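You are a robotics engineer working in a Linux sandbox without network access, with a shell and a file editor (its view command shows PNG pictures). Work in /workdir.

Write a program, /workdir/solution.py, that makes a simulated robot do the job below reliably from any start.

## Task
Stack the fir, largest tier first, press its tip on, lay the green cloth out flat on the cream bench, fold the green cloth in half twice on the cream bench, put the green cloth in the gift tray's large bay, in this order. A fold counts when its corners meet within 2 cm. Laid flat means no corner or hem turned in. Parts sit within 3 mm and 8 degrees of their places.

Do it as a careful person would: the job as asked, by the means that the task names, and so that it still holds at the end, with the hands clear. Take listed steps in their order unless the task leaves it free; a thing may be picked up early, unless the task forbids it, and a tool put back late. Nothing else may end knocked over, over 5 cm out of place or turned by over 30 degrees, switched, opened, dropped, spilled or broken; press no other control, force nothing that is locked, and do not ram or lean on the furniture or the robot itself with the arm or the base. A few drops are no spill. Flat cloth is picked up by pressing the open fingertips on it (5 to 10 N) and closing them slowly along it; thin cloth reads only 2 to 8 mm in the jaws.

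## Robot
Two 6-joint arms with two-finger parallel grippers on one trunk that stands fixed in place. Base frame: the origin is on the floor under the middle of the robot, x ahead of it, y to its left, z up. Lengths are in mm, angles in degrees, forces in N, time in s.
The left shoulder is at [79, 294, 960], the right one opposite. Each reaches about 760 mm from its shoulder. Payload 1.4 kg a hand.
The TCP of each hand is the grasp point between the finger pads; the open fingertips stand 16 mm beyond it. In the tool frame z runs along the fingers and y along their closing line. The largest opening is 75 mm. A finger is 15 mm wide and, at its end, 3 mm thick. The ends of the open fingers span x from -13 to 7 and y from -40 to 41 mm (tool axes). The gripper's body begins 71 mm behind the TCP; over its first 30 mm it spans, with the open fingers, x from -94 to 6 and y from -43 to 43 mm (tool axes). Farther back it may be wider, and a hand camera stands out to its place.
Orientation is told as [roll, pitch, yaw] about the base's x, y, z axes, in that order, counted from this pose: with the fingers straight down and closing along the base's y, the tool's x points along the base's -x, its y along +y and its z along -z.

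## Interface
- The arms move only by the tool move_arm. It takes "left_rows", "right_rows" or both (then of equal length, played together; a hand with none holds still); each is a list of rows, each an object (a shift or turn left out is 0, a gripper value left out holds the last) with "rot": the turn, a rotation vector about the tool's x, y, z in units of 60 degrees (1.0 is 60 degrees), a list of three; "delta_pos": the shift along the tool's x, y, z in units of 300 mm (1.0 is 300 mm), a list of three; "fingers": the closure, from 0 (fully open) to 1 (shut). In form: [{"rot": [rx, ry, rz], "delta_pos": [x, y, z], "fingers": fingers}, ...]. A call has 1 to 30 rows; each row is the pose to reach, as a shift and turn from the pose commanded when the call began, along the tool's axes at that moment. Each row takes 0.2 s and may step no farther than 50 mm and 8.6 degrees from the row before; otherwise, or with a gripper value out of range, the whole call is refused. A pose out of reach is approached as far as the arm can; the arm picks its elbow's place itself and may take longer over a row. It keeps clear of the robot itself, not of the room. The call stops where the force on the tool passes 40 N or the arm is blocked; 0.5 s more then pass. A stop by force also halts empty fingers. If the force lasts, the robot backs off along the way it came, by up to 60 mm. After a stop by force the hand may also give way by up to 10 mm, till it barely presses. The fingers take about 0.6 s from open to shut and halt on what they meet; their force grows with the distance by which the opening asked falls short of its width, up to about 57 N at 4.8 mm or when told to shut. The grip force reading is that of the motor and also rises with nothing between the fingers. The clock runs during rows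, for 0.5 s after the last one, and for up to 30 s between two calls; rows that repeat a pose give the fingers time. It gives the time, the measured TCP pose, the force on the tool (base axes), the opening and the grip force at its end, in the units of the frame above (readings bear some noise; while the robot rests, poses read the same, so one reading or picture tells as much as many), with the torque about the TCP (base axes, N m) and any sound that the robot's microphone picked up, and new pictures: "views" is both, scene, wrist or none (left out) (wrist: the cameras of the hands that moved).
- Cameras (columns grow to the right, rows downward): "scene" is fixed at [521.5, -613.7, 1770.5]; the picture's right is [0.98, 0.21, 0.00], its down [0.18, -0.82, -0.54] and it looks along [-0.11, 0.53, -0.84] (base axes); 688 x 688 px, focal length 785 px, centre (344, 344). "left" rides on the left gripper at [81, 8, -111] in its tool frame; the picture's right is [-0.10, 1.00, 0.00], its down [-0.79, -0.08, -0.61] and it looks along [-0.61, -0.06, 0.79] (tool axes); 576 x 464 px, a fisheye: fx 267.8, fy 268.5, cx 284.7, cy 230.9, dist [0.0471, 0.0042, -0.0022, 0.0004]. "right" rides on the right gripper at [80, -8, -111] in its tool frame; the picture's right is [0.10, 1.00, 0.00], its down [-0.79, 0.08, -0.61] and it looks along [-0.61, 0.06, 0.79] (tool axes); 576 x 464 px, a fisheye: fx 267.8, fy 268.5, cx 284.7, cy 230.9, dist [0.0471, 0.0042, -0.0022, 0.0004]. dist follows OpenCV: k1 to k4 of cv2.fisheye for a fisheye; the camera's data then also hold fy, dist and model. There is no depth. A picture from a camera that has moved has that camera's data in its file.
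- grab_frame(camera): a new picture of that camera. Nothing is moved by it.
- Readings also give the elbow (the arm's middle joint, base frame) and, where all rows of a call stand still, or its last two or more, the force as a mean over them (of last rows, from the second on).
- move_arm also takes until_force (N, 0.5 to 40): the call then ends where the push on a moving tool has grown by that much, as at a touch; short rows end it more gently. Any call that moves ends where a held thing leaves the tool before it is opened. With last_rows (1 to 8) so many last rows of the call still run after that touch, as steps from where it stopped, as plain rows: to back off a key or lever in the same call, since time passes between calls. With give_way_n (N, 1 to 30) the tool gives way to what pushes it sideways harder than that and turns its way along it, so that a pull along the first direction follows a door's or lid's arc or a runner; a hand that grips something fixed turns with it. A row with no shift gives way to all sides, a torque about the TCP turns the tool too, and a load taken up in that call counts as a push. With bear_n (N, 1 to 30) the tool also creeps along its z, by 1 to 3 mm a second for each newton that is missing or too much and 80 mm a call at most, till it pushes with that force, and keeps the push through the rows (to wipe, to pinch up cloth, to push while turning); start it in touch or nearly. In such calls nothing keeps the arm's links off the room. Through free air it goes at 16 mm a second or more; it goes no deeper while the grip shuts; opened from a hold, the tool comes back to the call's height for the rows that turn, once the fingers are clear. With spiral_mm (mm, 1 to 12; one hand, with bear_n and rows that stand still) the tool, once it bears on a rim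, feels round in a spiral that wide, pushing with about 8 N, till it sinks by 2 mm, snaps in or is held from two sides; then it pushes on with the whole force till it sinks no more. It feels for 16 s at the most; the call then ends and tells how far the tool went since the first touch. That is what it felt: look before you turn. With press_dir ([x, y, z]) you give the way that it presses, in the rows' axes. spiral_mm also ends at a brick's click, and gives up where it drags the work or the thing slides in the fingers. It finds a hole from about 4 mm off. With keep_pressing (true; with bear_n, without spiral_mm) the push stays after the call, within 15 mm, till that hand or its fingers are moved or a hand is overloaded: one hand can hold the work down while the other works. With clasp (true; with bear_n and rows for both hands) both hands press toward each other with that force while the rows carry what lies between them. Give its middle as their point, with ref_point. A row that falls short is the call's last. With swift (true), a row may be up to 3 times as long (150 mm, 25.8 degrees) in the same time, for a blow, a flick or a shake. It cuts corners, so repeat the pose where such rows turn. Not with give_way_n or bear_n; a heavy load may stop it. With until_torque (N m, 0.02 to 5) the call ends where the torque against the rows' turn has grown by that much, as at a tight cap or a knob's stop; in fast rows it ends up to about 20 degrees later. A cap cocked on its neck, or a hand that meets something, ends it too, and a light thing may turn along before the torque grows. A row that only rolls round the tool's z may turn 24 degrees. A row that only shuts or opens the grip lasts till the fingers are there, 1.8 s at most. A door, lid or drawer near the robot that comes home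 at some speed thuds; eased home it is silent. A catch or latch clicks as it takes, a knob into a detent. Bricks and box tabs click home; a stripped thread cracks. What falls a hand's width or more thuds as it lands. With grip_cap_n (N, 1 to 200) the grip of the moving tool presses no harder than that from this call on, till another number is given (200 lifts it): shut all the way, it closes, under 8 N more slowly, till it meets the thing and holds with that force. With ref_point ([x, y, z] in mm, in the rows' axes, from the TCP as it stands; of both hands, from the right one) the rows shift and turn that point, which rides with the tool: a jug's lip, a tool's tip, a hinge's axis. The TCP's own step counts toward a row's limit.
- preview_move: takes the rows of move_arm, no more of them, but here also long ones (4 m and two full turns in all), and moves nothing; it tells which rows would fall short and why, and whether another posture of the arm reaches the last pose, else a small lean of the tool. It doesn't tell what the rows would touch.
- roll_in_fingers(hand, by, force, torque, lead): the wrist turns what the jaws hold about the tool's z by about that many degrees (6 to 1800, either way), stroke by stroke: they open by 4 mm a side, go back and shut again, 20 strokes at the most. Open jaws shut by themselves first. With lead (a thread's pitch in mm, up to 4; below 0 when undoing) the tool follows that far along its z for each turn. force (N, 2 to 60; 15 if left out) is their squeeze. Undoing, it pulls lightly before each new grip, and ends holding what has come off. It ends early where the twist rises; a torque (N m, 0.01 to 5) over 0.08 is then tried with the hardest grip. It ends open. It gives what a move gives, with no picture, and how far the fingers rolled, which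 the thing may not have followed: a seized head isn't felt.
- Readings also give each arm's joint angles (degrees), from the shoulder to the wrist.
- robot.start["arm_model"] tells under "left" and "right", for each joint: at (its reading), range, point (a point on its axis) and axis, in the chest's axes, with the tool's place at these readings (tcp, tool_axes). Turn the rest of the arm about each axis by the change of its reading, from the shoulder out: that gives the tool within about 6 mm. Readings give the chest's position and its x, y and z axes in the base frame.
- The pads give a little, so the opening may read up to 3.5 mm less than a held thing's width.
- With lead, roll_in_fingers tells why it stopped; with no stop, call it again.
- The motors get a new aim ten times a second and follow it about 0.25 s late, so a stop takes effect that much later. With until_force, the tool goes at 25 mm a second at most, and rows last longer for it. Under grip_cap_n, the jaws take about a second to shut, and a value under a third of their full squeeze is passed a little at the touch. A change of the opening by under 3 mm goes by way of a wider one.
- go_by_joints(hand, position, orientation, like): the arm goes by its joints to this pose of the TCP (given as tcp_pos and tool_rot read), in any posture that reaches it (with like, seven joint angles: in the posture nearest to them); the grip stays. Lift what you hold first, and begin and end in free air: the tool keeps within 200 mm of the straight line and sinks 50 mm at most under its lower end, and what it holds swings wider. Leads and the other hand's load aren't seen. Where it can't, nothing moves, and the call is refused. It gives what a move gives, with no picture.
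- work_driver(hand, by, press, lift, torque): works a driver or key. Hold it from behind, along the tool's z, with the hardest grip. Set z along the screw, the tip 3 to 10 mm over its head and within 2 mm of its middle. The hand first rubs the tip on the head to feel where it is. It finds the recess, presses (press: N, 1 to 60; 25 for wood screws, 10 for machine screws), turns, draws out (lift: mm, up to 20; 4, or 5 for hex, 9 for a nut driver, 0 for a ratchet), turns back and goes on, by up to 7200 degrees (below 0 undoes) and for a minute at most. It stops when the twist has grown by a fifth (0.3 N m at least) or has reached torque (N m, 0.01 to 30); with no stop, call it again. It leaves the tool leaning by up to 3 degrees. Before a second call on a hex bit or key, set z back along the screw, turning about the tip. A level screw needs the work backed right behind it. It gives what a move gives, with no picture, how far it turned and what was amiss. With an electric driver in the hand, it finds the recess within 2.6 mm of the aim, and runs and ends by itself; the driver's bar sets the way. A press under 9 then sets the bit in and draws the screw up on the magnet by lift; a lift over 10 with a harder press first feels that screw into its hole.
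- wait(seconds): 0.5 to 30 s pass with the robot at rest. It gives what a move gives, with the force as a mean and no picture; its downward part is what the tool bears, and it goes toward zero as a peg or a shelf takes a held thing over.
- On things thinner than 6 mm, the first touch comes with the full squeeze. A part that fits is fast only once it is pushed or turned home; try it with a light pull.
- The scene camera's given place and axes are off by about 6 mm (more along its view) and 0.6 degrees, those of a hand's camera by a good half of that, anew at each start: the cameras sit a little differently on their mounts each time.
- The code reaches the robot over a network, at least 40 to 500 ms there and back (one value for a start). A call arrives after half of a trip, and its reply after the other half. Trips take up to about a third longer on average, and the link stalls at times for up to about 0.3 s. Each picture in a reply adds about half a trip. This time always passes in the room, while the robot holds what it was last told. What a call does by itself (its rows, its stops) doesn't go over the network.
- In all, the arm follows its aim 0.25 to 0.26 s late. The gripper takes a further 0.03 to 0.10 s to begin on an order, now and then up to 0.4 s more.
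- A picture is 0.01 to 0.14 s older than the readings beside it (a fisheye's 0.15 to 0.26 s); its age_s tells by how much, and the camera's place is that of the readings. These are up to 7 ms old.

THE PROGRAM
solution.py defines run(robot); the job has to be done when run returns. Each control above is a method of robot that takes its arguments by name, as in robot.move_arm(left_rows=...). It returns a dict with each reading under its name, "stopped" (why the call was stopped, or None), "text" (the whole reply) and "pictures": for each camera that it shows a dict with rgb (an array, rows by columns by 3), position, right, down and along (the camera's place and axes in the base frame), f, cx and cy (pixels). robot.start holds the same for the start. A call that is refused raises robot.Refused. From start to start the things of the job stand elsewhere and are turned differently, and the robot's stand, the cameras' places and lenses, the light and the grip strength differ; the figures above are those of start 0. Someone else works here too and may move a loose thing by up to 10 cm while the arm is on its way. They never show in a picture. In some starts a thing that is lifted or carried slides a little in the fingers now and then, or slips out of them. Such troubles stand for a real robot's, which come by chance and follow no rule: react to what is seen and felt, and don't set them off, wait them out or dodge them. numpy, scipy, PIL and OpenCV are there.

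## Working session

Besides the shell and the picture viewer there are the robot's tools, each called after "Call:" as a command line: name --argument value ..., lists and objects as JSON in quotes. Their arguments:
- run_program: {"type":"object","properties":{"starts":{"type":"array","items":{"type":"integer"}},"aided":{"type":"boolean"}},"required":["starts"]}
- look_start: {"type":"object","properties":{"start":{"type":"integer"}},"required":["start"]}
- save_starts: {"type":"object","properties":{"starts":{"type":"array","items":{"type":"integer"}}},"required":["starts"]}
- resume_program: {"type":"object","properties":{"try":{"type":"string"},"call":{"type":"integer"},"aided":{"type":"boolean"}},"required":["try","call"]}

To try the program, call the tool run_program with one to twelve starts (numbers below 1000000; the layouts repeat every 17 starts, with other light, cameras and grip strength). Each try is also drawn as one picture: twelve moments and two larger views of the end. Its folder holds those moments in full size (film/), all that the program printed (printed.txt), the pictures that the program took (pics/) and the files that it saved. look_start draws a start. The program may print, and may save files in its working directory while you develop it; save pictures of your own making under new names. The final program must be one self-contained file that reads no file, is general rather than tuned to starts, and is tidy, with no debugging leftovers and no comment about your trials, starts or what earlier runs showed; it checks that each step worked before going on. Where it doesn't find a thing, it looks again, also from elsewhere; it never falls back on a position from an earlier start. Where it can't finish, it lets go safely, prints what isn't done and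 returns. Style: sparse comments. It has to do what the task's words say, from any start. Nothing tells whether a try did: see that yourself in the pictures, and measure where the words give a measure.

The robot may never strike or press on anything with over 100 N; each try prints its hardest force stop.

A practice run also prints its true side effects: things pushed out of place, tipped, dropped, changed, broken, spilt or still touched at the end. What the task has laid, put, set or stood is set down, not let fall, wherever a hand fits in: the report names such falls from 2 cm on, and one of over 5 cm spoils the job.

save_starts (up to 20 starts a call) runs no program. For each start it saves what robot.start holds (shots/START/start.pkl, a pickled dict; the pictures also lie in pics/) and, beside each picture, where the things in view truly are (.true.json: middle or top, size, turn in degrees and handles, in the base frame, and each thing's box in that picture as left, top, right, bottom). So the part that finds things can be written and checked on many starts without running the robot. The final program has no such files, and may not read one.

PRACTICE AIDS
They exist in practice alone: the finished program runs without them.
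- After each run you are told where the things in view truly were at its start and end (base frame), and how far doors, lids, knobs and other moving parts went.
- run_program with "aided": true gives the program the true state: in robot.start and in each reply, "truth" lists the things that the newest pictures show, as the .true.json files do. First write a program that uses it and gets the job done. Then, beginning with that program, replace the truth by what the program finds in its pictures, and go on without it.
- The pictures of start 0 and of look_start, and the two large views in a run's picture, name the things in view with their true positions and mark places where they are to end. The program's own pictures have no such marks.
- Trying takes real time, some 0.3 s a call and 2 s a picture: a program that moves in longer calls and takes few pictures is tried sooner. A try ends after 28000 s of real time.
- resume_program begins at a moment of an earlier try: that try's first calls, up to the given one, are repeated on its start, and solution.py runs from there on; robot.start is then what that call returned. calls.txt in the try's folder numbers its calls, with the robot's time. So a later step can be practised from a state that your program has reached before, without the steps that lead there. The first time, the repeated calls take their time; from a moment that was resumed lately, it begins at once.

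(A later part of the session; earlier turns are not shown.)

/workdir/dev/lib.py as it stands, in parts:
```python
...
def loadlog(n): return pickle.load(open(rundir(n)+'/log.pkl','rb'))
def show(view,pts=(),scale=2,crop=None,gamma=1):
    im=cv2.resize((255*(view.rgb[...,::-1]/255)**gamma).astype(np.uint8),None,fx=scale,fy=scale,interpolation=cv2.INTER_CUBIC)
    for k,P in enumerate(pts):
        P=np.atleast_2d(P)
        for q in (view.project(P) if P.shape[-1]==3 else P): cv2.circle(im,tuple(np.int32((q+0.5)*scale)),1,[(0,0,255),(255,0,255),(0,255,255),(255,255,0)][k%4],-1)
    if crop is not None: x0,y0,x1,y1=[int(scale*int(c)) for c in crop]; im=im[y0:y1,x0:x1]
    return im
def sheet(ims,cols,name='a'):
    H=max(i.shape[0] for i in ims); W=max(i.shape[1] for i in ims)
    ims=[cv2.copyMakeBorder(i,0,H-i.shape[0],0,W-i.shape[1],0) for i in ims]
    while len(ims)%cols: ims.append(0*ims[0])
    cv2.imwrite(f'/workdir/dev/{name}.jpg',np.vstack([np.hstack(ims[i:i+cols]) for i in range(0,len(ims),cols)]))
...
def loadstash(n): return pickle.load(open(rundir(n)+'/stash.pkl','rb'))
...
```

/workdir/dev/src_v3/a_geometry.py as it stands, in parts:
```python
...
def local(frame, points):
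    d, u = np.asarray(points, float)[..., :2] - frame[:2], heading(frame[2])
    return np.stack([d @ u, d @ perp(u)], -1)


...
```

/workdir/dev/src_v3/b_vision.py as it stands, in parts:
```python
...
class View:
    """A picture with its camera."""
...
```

View /workdir/dev/a.jpg

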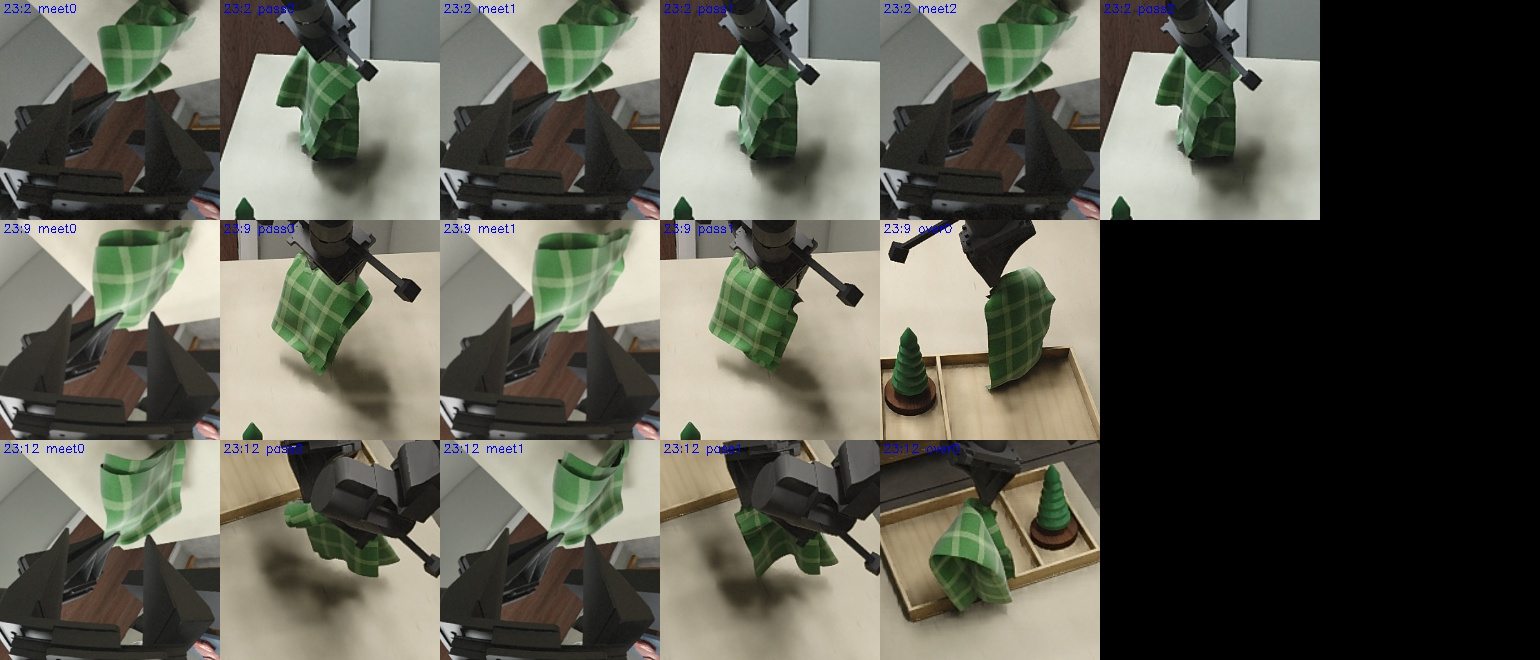

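```bash
cd /workdir/dev; cat > an7.py <<'E'
from lib import *
for d in sorted(glob.glob(f'/workdir/runs/{int(sys.argv[1]):03d}_*')):
    s=d.split('start')[1]; n=f'{sys.argv[1]}:{s}'; log=loadlog(n); T={}
    for k in range(len(log)):
        for o in log[k][2].get('truth') or []: T[o['name']]=o
        for st in [x for x in (loadstash(n) if k==0 else S) if x['call']==k and x['tag']=='in']:
            edge=T['cream bench']['top'][1]+450; C=np.array(T['green cloth']['own_corners'])-[0,edge,740]
            print(s,st['step'],np.int32(C).tolist(),'tip',local(st['bench'],st['hand'][0])[1].round(1)-450,st['hand'][0][2].round(),'w',log[k+1][2]['left_grip_width'],np.round(log[k+1][2]['left_wrist_force']))
        if k==0: S=loadstash(n)
E
python3 an7.py 23 | cut -c1-170; for s in 0 2 3 7 9 12; do grep "^edge" ../runs/023_start$s/say.txt | cut -c6-38 | tr '\n' '|'; echo; done; python3 - <<'E'
from lib import *
ims=[]
for s in (0,2,3,7,9,12):
    log=loadlog(f'23:{s}'); st=[x for x in loadstash(f'23:{s}') if x['tag']=='in'][0]
    ims.append(show(View(log[st['call']-2][2]['pictures']['left']),scale=.75))
sheet(ims,3)
E
```

```text
0 g [[498, -349, 1], [502, -344, 1], [494, 24, -22], [491, 20, -19]] tip 7.199999999999989 738.0 w 13.2 [-0. -1.  0.]
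0 p [[500, -54, 1], [502, -48, 1], [508, -138, 1], [508, -128, 2]] tip 8.199999999999989 739.0 w 8.8 [-1. -1.  1.]
12 g [[476, -348, 1], [478, -344, 1], [483, 19, -25], [481, 18, -23]] tip 8.199999999999989 738.0 w 2.9 [0. 1. 1.]
12 p [[475, -130, 1], [477, -125, 1], [474, -146, 1], [474, -138, 6]] tip 7.899999999999977 739.0 w 5.5 [0. 0. 3.]
2 g [[491, -347, 1], [493, -343, 1], [485, 18, -25], [484, 16, -24]] tip 7.100000000000023 738.0 w 2.8 [-0. -1.  2.]
2 p [[487, -123, 1], [489, -117, 1], [488, -144, 7], [489, -133, 6]] tip 7.399999999999977 737.0 w 7.1 [ 0.  1. -2.]
3 g [[505, -348, 1], [506, -344, 1], [501, 25, -20], [501, 21, -18]] tip 8.699999999999989 739.0 w 11.9 [-1. -0.  0.]
3 p [[502, -129, 1], [503, -123, 1], [475, -93, 18], [462, -82, 14]] tip 7.800000000000011 739.0 w 2.4 [ 0. -0.  1.]
7 g [[475, -343, 1], [477, -337, 1], [480, 17, -35], [476, 15, -30]] tip 8.100000000000023 737.0 w 1.7 [-1. -2.  2.]
7 p [[473, -156, 1], [476, -148, 1], [476, -106, 4], [481, 14, -47]] tip 7.899999999999977 739.0 w 7.7 [0. 3. 1.]
9 g [[493, -346, 1], [496, -345, 1], [499, 24, -23], [487, 21, -22]] tip 7.800000000000011 737.0 w 2.5 [-2.  0.  1.]
9 p [[495, -123, 1], [499, -119, 1], [492, -147, 1], [480, -141, 2]] tip 7.899999999999977 738.0 w 3.6 [ 0. -1.  2.]
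[444.2 310.8] -89.5 225 [(20, 50)|[443.8 528.5] -89.0 8 [(20, 50), |[391.3 302.2] -87.6 233 [(32, 40)|[392.2 469.5] -88.0 66 [(32, 40)]|[388.1 536.6] -86.0 -1 [(26, 40),|
[456.8 293.3] -90.3 139 [(20, 40)|[457. 425.3] -89.6 7 [(20, 40), (|[397.1 236.8] -90.9 196 [(20, 40)|[395.6 399.6] -90.8 33 [(20, 40),|[393.5 434.1] -91.0 -1 [(20, 40),|
[445.1 306.6] -90.5 83 [(20, 40),|[443.3 382.9] -89.4 6 [(20, 40), |[389.5 169. ] -88.3 220 [(20, 40)|[386.4 388.3] -89.0 1 [(20, 40), |
[432.2 308.6] -90.1 228 [(20, 50)|[429.4 527.3] -89.7 9 [(20, 50), |[427.1 535.3] -89.5 1 [(20, 50), |[391. 348.4] -91.8 188 [(26, 50),|[389.6 533.5] -92.7 2 [(32, 50)]|
[450.9 304.7] -91.4 193 [(20, 50)|[449.1 493. ] -90.4 5 [(20, 40), |[391.3 280.3] -90.6 217 [(20, 50)|[391.9 498.3] -92.2 -1 [(20, 50),|
[444.9 302.2] -90.6 194 [(20, 50)|[444.1 489.4] -90.4 7 [(20, 50), |[386.5 271. ] -92.1 225 [(20, 50)|[385.9 492.5] -92.6 3 [(20, 50), |
```

View /workdir/dev/a.jpg

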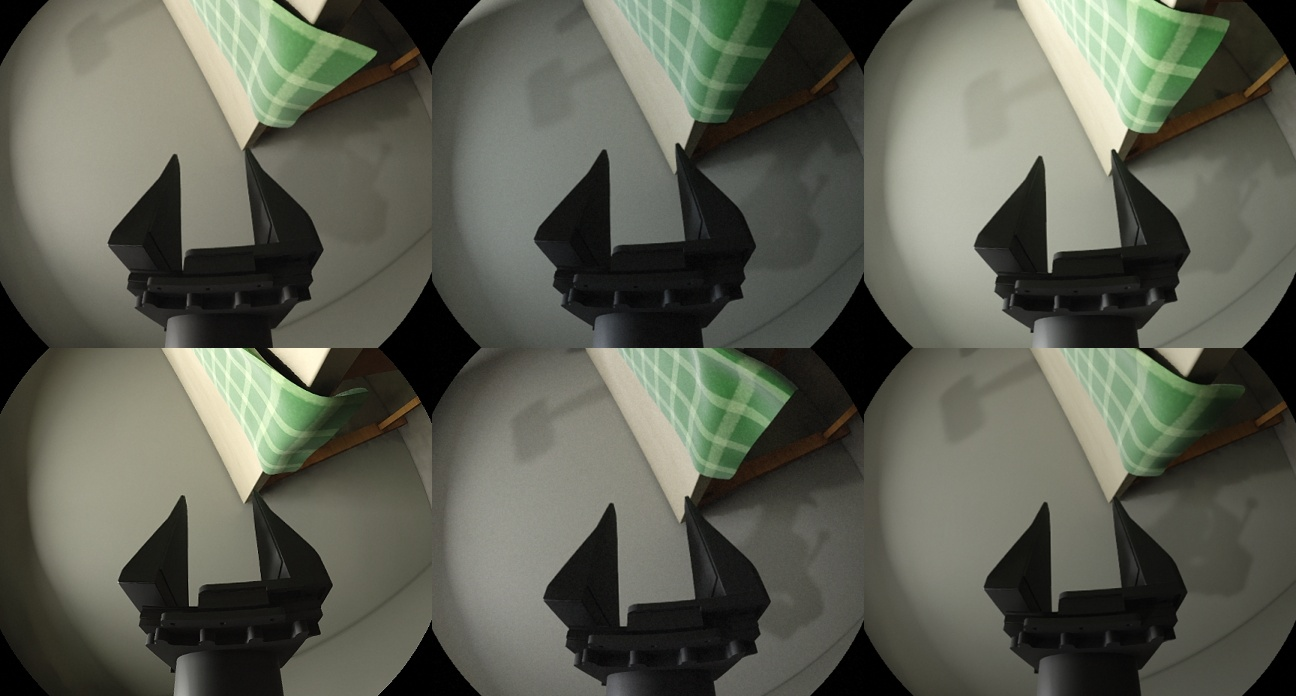

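```bash
cd /workdir; ls; ls src dev; wc -l src/*.py
```

```text
__pycache__
dev
pics
runs
shots
solution.py
src
start0
dev:
a.jpg
an1.py
an2.py
an3.py
an4.py
an5.py
an6.py
an7.py
base0.py
build.sh
common.py
devtail.py
ed.py
film.py
fits3.pkl
last.sh
lib.py
m0.jpg
m1.jpg
m2.jpg
pnp.py
rep.py
sheet.py
src_v1
src_v2
src_v3
t.py
t10.py
t11.py
t12.py
t2.py
t3.py
t4.py
t5.py
t6.py
t7.py
t8.py
t9.py
t_room.py
th_003_start0_left.pkl
th_003_start0_right.pkl
views3.pkl
x1.py
x2.py
x3.py
x4.py
x5.py
x6.py
x7.py
x8.py
xl2.py
xlib.py
xv.py

src:
a_geometry.py
b_vision.py
c_arm.py
d_cell.py
e_fir.py
f_shape.py
g_strokes.py
h_cloth.py
z_main.py
  115 src/a_geometry.py
  197 src/b_vision.py
  228 src/c_arm.py
  266 src/d_cell.py
  384 src/e_fir.py
  124 src/f_shape.py
  217 src/g_strokes.py
  314 src/h_cloth.py
    4 src/z_main.py
 1849 total
```

```bash
cd /workdir; cat src/h_cloth.py
```

```text
# --------------------------------------------------------------- the cloth

NEAREST = 214.0  # the least x at which the fingers clear the robot's platform
OVERHANG = 35.0


class Cloth:
    """Flattens the cloth, folds it twice and lays it into the tray."""

    def __init__(self, cell):
        self.cell = cell
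        self.size = CLOTH_SIZE
        self.sheet = None

    def look(self, expected=None):
        cell = self.cell
        for _ in range(3):
            points = cell.bench_points() if expected is None else at(
                place(expected, grid(-self.size / 2 - 45, self.size / 2 + 60, 30).reshape(-1, 2)), BENCH_Z)
            view = cell.overlook(points)
            outline = find_outline(view, cell.bench)
            if outline is None:
                expected = None
                continue
            hidden = view.sample(view.blind, at(outline + 5 * outward_normals(outline), BENCH_Z))
            self.sheet = Sheet(outline, ~hidden & cell.on_bench(outline, 3), self.size, expected)
            seen(self, view)  #dev
            if not hidden.any() or expected is not None and norm(self.sheet.frame[:2] - expected[:2]) < 40:
                break
            expected = self.sheet.frame
        if outline is None:
            raise Failed('the cloth was not found')
        return self.sheet

    def has_room(self, frame, size, margin):
        """Whether a flat sheet would lie on the bench, clear of the tray."""
        hems = place(frame, sides(box(size), 40, 0)[0])
        return (self.cell.on_bench(hems, margin).all()
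                and (np.abs(local(self.cell.tray, hems)) - TRAY_SIZE / 2).max(1).min() > margin + 18)

    def places(self, ideal, middle, size):
        """A few frames near an ideal one from which a sheet, its middle so far along, has room."""
        shifts = np.array([[x, y, yaw] for x in range(-40, 101, 10) for y in range(-120, 201, 20) for yaw in (-12, 0, 12)], float)
        found = []
        for frame in ideal + shifts[np.argsort(norm(shifts * [1, 0.5, 3]))]:
            if all(norm((frame - other) * [1, 0.6, 2.5]) > 28 for other in found) and self.has_room(ahead(frame, middle), size, 20):
                found.append(frame)
        return found[:10]

    def flatten(self):
        for _ in range(VAR['drapes']):
            if self.sheet.flaps[0].depth < 14:
                return
            step('d')  #dev
            self.drape(self.sheet.flaps[0])
        if self.sheet.flaps[0].depth > 25: raise Failed('the cloth does not lie flat')

    def drape(self, flap):
        """Let the side with a flap hang over the near edge, held by two fingers, and draw it up again."""
        cell = self.cell
        edge = cell.bench[0] - BENCH_SIZE[0] / 2
        yaw = wrap(bearing(-flap.normal))
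        frame = self.sheet.facing(yaw - np.clip(yaw, -12, 12))[0]
        for attempt, y in enumerate((125, 125, 125, 150, 100, 70)):
            frame, size, corners = self.sheet.facing(frame[2])
            spots = self.sheet.spots(24, 5)
            pins = spots[cdist(corners[1:3], spots).argmin(1)]
            hold = np.array([*pins.mean(0), frame[2] + wrap(bearing(pins[1] - pins[0]) - 90 - frame[2])])
            side = local(frame, hold)[1]
            deep = np.array([max(edge + 22, NEAREST), y + side, 0.0])
            out = np.array([max(edge + 20, 255) + size[0] / 2 + local(frame, hold)[0], y + side, hold[2] - frame[2]])
            if abs(hold[2]) < VAR['turn'] + 3 * attempt:
                frames = stages(hold, deep, out)
                ways = finger_ways(cell, carried(pins, frames))
                say('drape', hold, deep, out, bool(ways))  #dev
                if ways and self.tow(ways, frames, 9):
                    return
                if ways:
                    continue
            ready = np.array([edge - local(hold, self.sheet.outline)[:, 0].min() + 5, y + side, 0.0])
            frame = frame + [0, 0, self.shift(hold, ready)]
        raise Failed('the hands cannot take hold of the cloth')

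    def shift(self, frame, goal):
        """Slide the cloth under a finger or two, so that a frame on it comes nearer to a goal. Returns the turn made."""
        cell, sheet = self.cell, self.sheet
        mass, ring = sheet.spots(0, 30), sheet.outline - 28 * outward_normals(sheet.outline)
        spots = sheet.spots(22, 8)
        spots = spots[np.unique(cdist(np.vstack([sheet.corners, ring[::35]]), spots).argmin(1))]
        start = np.array([*mass.mean(0), frame[2]])
        end = np.array([*place(goal, local(frame, start)), goal[2]])
        most = np.clip(end[2] - start[2], -VAR['most'], VAR['most'])
        for count, share, swing in ((2, most / (end[2] - start[2] + 1e-9) if abs(most) > 10 else 1, most), (2, 1, most / 2), (1, 1, 0)):
            frames = stages(start, start + [*share * (end - start)[:2], swing])
            tracks = [track for track in carried(spots, frames) if cell.on_bench(track, 15).all() and track[:, 0].min() > NEAREST]
            moved = carried(mass, frames)
            options = sorted((option for option in itertools.combinations(tracks, count) if count == 1 or norm(option[0][0] - option[1][0]) > 130),
                             key=lambda option: strain(moved, option))
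            for option in options[:40]:
                ways = finger_ways(cell, option)
                if ways:
                    say('shift', frames[0], frames[-1], [local(sheet.frame, t[0]) for t in option], 'strain', round(strain(moved, option)), round(strain(moved, options[0])))  #dev
                    return swing * self.tow(ways, frames, 6)
        raise Failed('the cloth is out of reach')

    def tow(self, ways, frames, force):
        """Move the cloth through some frames under the shut fingers, and look at it. Tells whether it was there."""
        cell, expected = self.cell, self.sheet.frame
        there = self.approach({hand: (*way[0], 0) for hand, way in ways.items()})
        if there:
            aims = cell.press({hand: way[0] for hand, way in ways.items()}, force)
            offsets = {hand: aims[hand][0] - way[0][0] for hand, way in ways.items()}
            for k in range(0, len(frames) - 1, 3):
                legs = {hand: way[k:k + 4] for hand, way in ways.items()}
                self.proceed({hand: [hand.pushing(p + offsets[hand], R, force, unit(p - q)) for (q, _), (p, R) in zip(leg, leg[1:])]
                              for hand, leg in legs.items()}, step=15, rest=2)
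                lags = {hand: leg[-1][0] - hand.pose[0] for hand, leg in legs.items()}
                say('   lags', list(lags.values()))  #dev
                for hand, lag in lags.items():
                    lack = 0.35 * (force - hand.force[2]) + 0.3 * (lag[2] + offsets[hand][2])
                    offsets[hand] += at(0.7 * (lag - np.mean(list(lags.values()), 0)), -np.clip(lack, -2, 3))
            self.leave(list(ways))
            expected = np.array([*place(frames[-1], local(frames[0], expected)), expected[2] + frames[-1][2] - frames[0][2]])
        self.look(expected)
        return there

    def fold_hanging(self):
        """Lift the cloth by the line of the crease, so that the halves hang together, and lay it on its side."""
        for _ in range(5):
            frame, (length, width), corners = self.sheet.facing(0)
            folded, ends = np.array([length / 2, width]), corners.reshape(2, 2, 2).mean(1)
            trail = bearing(ends[1] - ends[0]) - 90
            grips = [Stroke([[*spot, 1, trail]], VAR['gap'], PINCH_STANCES) for spot in along(*ends, 999, 22)]
            goals = self.places(np.array([360, frame[1], 0]), length / 4 - 10, folded)
            lift = Lift(grips, trail, goals, length / 2 - 15, tilt=30, release=16, draw=30, taut=VAR['taut'])
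            if not lift.plan(self.cell):
                self.shift(frame, self.places(np.array([420, 0, 0]), 0, [length, width])[0])
            elif self.pinch(lift.cast):
                self.carry(lift)
                self.size = folded
                self.look(ahead(lift.goal, length / 4 - 10))
                return
            else:
                self.look(self.sheet.frame)
        raise Failed('the hands cannot take hold of the cloth')

    def take_at_edge(self, spot_on):
        """Slide the cloth out over the bench's left edge and take all its layers there, at a spot between its corners."""
        cell, hand = self.cell, self.cell.left
        edge = BENCH_SIZE[1] / 2
        for _ in range(7):
            frame, (length, _), corners = self.sheet.facing(-90)
            ends = corners[[1, 2]] + length * unit(corners[[0, 3]] - corners[[1, 2]])
            spot, yaw = spot_on(*ends), bearing((corners[[1, 2]] - ends).sum(0))
            short = edge + OVERHANG - local(cell.bench, spot)[1]
            p = at(spot + (OVERHANG - short - 8) * heading(yaw), BENCH_Z + 2)
            grips = [(slope, slant) for slope in (20, 26, 32) for slant in (40, 30, 50) if self.can_bite(p, bite(yaw, slope, slant))]
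            say('edge', spot, round(yaw, 1), round(short), grips[:2])  #dev
            if abs(yaw + 90) > 12 or not grips:
                self.shift(frame, np.array([440, min(frame[1], 150), -90]))
            elif abs(short) > 8:
                start = at(place(frame, [local(frame, spot)[0] + OVERHANG + 20, 0]), 0.0)
                frames = stages(start, start + [0, short, 0])
                ways = finger_ways(cell, [frames[:, :2]])
                if not ways:
                    break
                self.tow(ways, frames, 5)
            elif self.nip(hand, p, bite(yaw, *grips[0])):
                return p, yaw, *grips[0], ends, corners[[1, 2]]
            else:
                self.look(self.sheet.frame)
        raise Failed('the cloth cannot be taken at the edge')

    def can_bite(self, p, R):
        cell, balls = self.cell, hand_balls(p, R, 30)
        return (all(slack('left', *cell.left.as_read(q, R)) > 3 and cell.clearance(cell.left, q, R, 50, alone=True) > 3
                    for q in (p, p - 55 * R[:, 2] - 15 * UP))
                and block_gap(balls[norm(balls[:, :3] - p) > 25], (cell.bench, BENCH_SIZE, 0, BENCH_Z)) > 2)

    def nip(self, hand, p, R):
        """Come at a hem that hangs over the edge from below and shut the jaws on it."""
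        cell, back = self.cell, p - 55 * R[:, 2]
        cell.travel(hand, back + 20 * R[:, 2] + 65 * UP, R, 50, views='wrist')
        cell.glance(hand)
        cell.follow({hand: [(back - 15 * UP, R), (p - 3 * UP, R)]}, step=14, rest=2)
        wrist(cell, hand, 'in')  #dev
        cell.follow({hand: [(p, R, gap) for gap in (35, 20, 8, 0)]}, rest=2)
        say('PINCH', [hand.width])  #dev
        if hand.width > HELD_WIDTH:
            return True
        cell.follow({hand: [(p, R, 50), (back, R), (back + 70 * UP, R)]})
        return False

    def let_go(self, hand, yaw, draw):
        """Open the jaws a little and draw them out from under the hem."""
        p, R = hand.truly(*hand.aim)
        back = at(heading(yaw), 0.0)
        way = tilted_way(hand, [(p - k * draw * back + rise * UP, R) for k, rise in ((0, 0), (0.5, 25 - draw / 2), (1, 50 - draw), (1.1, 70))])
        self.proceed({hand: [(*pose, 16) for pose in way]}, step=10)

    def fold_over(self):
        """Take the strip's left end and lay it on its right end."""
        hand = self.cell.left
        p, yaw, slope, slant, ends, goals = self.take_at_edge(lambda near, far: far + VAR['reach'] * unit(near - far))
        inward, aside = local([*ends[1], yaw], p)
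        q = at(place([*goals[1], yaw], [-inward, aside]), p[2])
        heights = np.array([0, 0.17, VAR['arc'], 0.19, 0]) * norm(q - p) + [0, 0, 0, 0, 16]
        way = [(p + t * (q - p) + np.interp(t, [0, 0.15, 0.5, 0.85, 1], heights) * UP, bite(yaw, slope + t * (140 - slope), slant))
               for t in np.linspace(0, 1, 21)[1:]]
        self.proceed({hand: way[:12]}, step=12); snap(self, 'half'); way = way[12:]  #dev
        self.proceed({hand: way}, step=12, rest=1)
        self.let_go(hand, yaw + 180, 45)
        size = self.sheet.facing(yaw)[1]
        self.size = size * [0.5, 1] - [8, 0]
        self.look(ahead([*goals.mean(0), yaw], -self.size[0] / 2))

    def pack(self):
        """Take the packet by its closed side, pass it to the right hand and draw it into the large bay."""
        cell, left, right = self.cell, self.cell.left, self.cell.right
        p, yaw, slope, slant, _, _ = self.take_at_edge(lambda near, far: (near + far) / 2 + 30 * unit(near - far))
        hang, inward = self.sheet.facing(yaw)[1][0] - 20, at(heading(yaw), 0.0)
        meet = np.array([430, 60, BENCH_Z + hang + 40])
        self.proceed({left: [(p + 10 * inward + 20 * UP, bite(yaw, slope + 10, slant)), (at(p + 0.8 * hang * inward, meet[2]), bite(yaw, 80, slant)),
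                             (meet, bite(-150, 65, slant))]}, step=16, rest=2)
        R = bite(-150, 120, 30, 90)
        top = meet - 22 * attitude(-150, 25)[:, 2] + at(60 * heading(-60), 0.0)
        for depth in (24, 36, 48):
            cell.travel(right, top - 40 * R[:, 2], R, 60, views='wrist')
            stash(cell, 'meet', cell.glance(right))  #dev
            q = top + depth * attitude(-150, -30)[:, 2]
            cell.follow({right: [(q, R, gap) for gap in (60, 35, 15, 0)]}, step=12, rest=2)
            say('PINCH', [right.width]); snap(self, 'pass')  #dev
            if right.width > HELD_WIDTH:
                break
            cell.follow({right: [(q, R, 60), (top - 40 * R[:, 2], R)]})
        else:
            raise Failed('the right hand did not get hold of the cloth')
        p, L = left.truly(*left.aim)
        cell.follow({left: [(p, L, 35), (p - 70 * L[:, 2], L)]}, step=14)
        cell.make_way(left)
        bay = np.array([*place(cell.tray, BAY_CENTRE), cell.tray[2] + 90])
        end, along_bay = at(place(bay, [40 - BAY_SIZE / 2, 30]), TRAY_FLOOR_Z + 14), at(heading(bay[2]), 0.0)
        over = end + (hang + 15) * along_bay + (hang + 5) * UP
        way = [(q + t * (over + 35 * UP - q), bite(-150 + t * (bay[2] - 210), 120 - 30 * min(3 * t, 1), 30, 90)) for t in np.linspace(0, 1, 13)[1:]]
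        way += [(over + t * (end - over), bite(bay[2], 90 - 38 * t, 30, 90)) for t in np.linspace(0, 1, 9)]
        way = tilted_way(right, way)
        self.proceed({right: way[:13]}, step=20); snap(self, 'over'); way = way[13:]  #dev
        self.proceed({right: way}, step=16, rest=1)
        self.let_go(right, bay[2], 24)
        self.look(bay + [0, 0, wrap(self.sheet.frame[2] - yaw, 180)])

    def approach(self, poses):
        """Bring the hands over some poses (position, rotation, gap). Tells whether they see the cloth where it was."""
        cell = self.cell
        cell.make_way(cell.other(next(iter(poses))))
        for hand, (p, R, gap) in poses.items():
            cell.warm_up(hand)
            if not cell.travel(hand, p + 40 * UP, R, gap, views='wrist'):
                return False
            view = cell.glance(hand)
            stash(cell, 'hover', view, outline=self.sheet.outline, gripper=np.packbits(view.gripper))  #dev
            if not self.sheet.shows_in(view):
                return False
        return True

    def leave(self, hands):
        self.cell.follow({hand: tilted_way(hand, [(at(hand.pose[0], BENCH_Z + z), hand.pose[1]) for z in (5, 20, 35, 50)])[1:]
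                          for hand in hands}, step=16)

    def pinch(self, strokes):
        """Gather a ridge of cloth in each hand."""
        if not self.approach({stroke.hand: (*stroke.pose(0), stroke.gap) for stroke in strokes}):
            return False
        empty = strokes
        for force in (7, 9, 11):
            self.work_jaws({stroke.hand: stroke.pose(0) for stroke in empty}, force + VAR.get('more', 0), 0)
            say('PINCH', [stroke.hand.width for stroke in strokes])  #dev
            empty = [stroke for stroke in empty if stroke.hand.width < HELD_WIDTH]
            if not empty:
                for stroke in strokes: wrist(self.cell, stroke.hand, 'pinch')  #dev
                return True
            self.cell.follow({stroke.hand: [stroke.pose(0, 15), stroke.pose(0, 30), (*stroke.pose(0, 30), stroke.gap)] for stroke in empty}, rest=1)
        self.cell.drive({stroke.hand: [(*stroke.hand.aim, stroke.gap)] * 2 for stroke in strokes})
        self.leave([stroke.hand for stroke in strokes])
        return False

    def work_jaws(self, poses, force, gap, drifts=None):
        """Open or shut the jaws slowly while they bear on the cloth."""
        ways = {hand: [(*hand.pushing(p + t * (drifts[hand] if drifts else 0), R, force), hand.gap + t * (gap - hand.gap))
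                       for t in np.linspace(0, 1, 9)[1:]] for hand, (p, R) in self.cell.press(poses, force).items()}
        for _ in range(4):
            if self.cell.follow(ways, rest=1):
                return
            done = min(np.argmin([abs(knot[2] - hand.width) for knot in way]) for hand, way in ways.items())
            ways = {hand: way[done:] for hand, way in ways.items()}

    def proceed(self, ways, **options):
        """Follow some ways, going on after a stop."""
        for _ in range(4):
            if self.cell.follow(ways, **options):
                return
            done = np.argmin(sum(norm(np.array([knot[0] for knot in way]) - hand.pose[0]) for hand, way in ways.items()))
            ways = {hand: way[min(done + 1, len(way) - 1):] for hand, way in ways.items()}

    def carry(self, lift):
        up, down, away = lift.legs
        self.proceed(up, step=24, rest=2)
        snap(self, 'hang')  #dev
        self.proceed(down, step=16, rest=1)
        ends = {hand: way[-1] for hand, way in down.items()}
        self.proceed({hand: [(p + (2 + lift.release / 2 * abs(R[2, 1])) * UP, R, lift.release)] for hand, (p, R) in ends.items()}, rest=2)
        self.proceed(away, step=10)
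```

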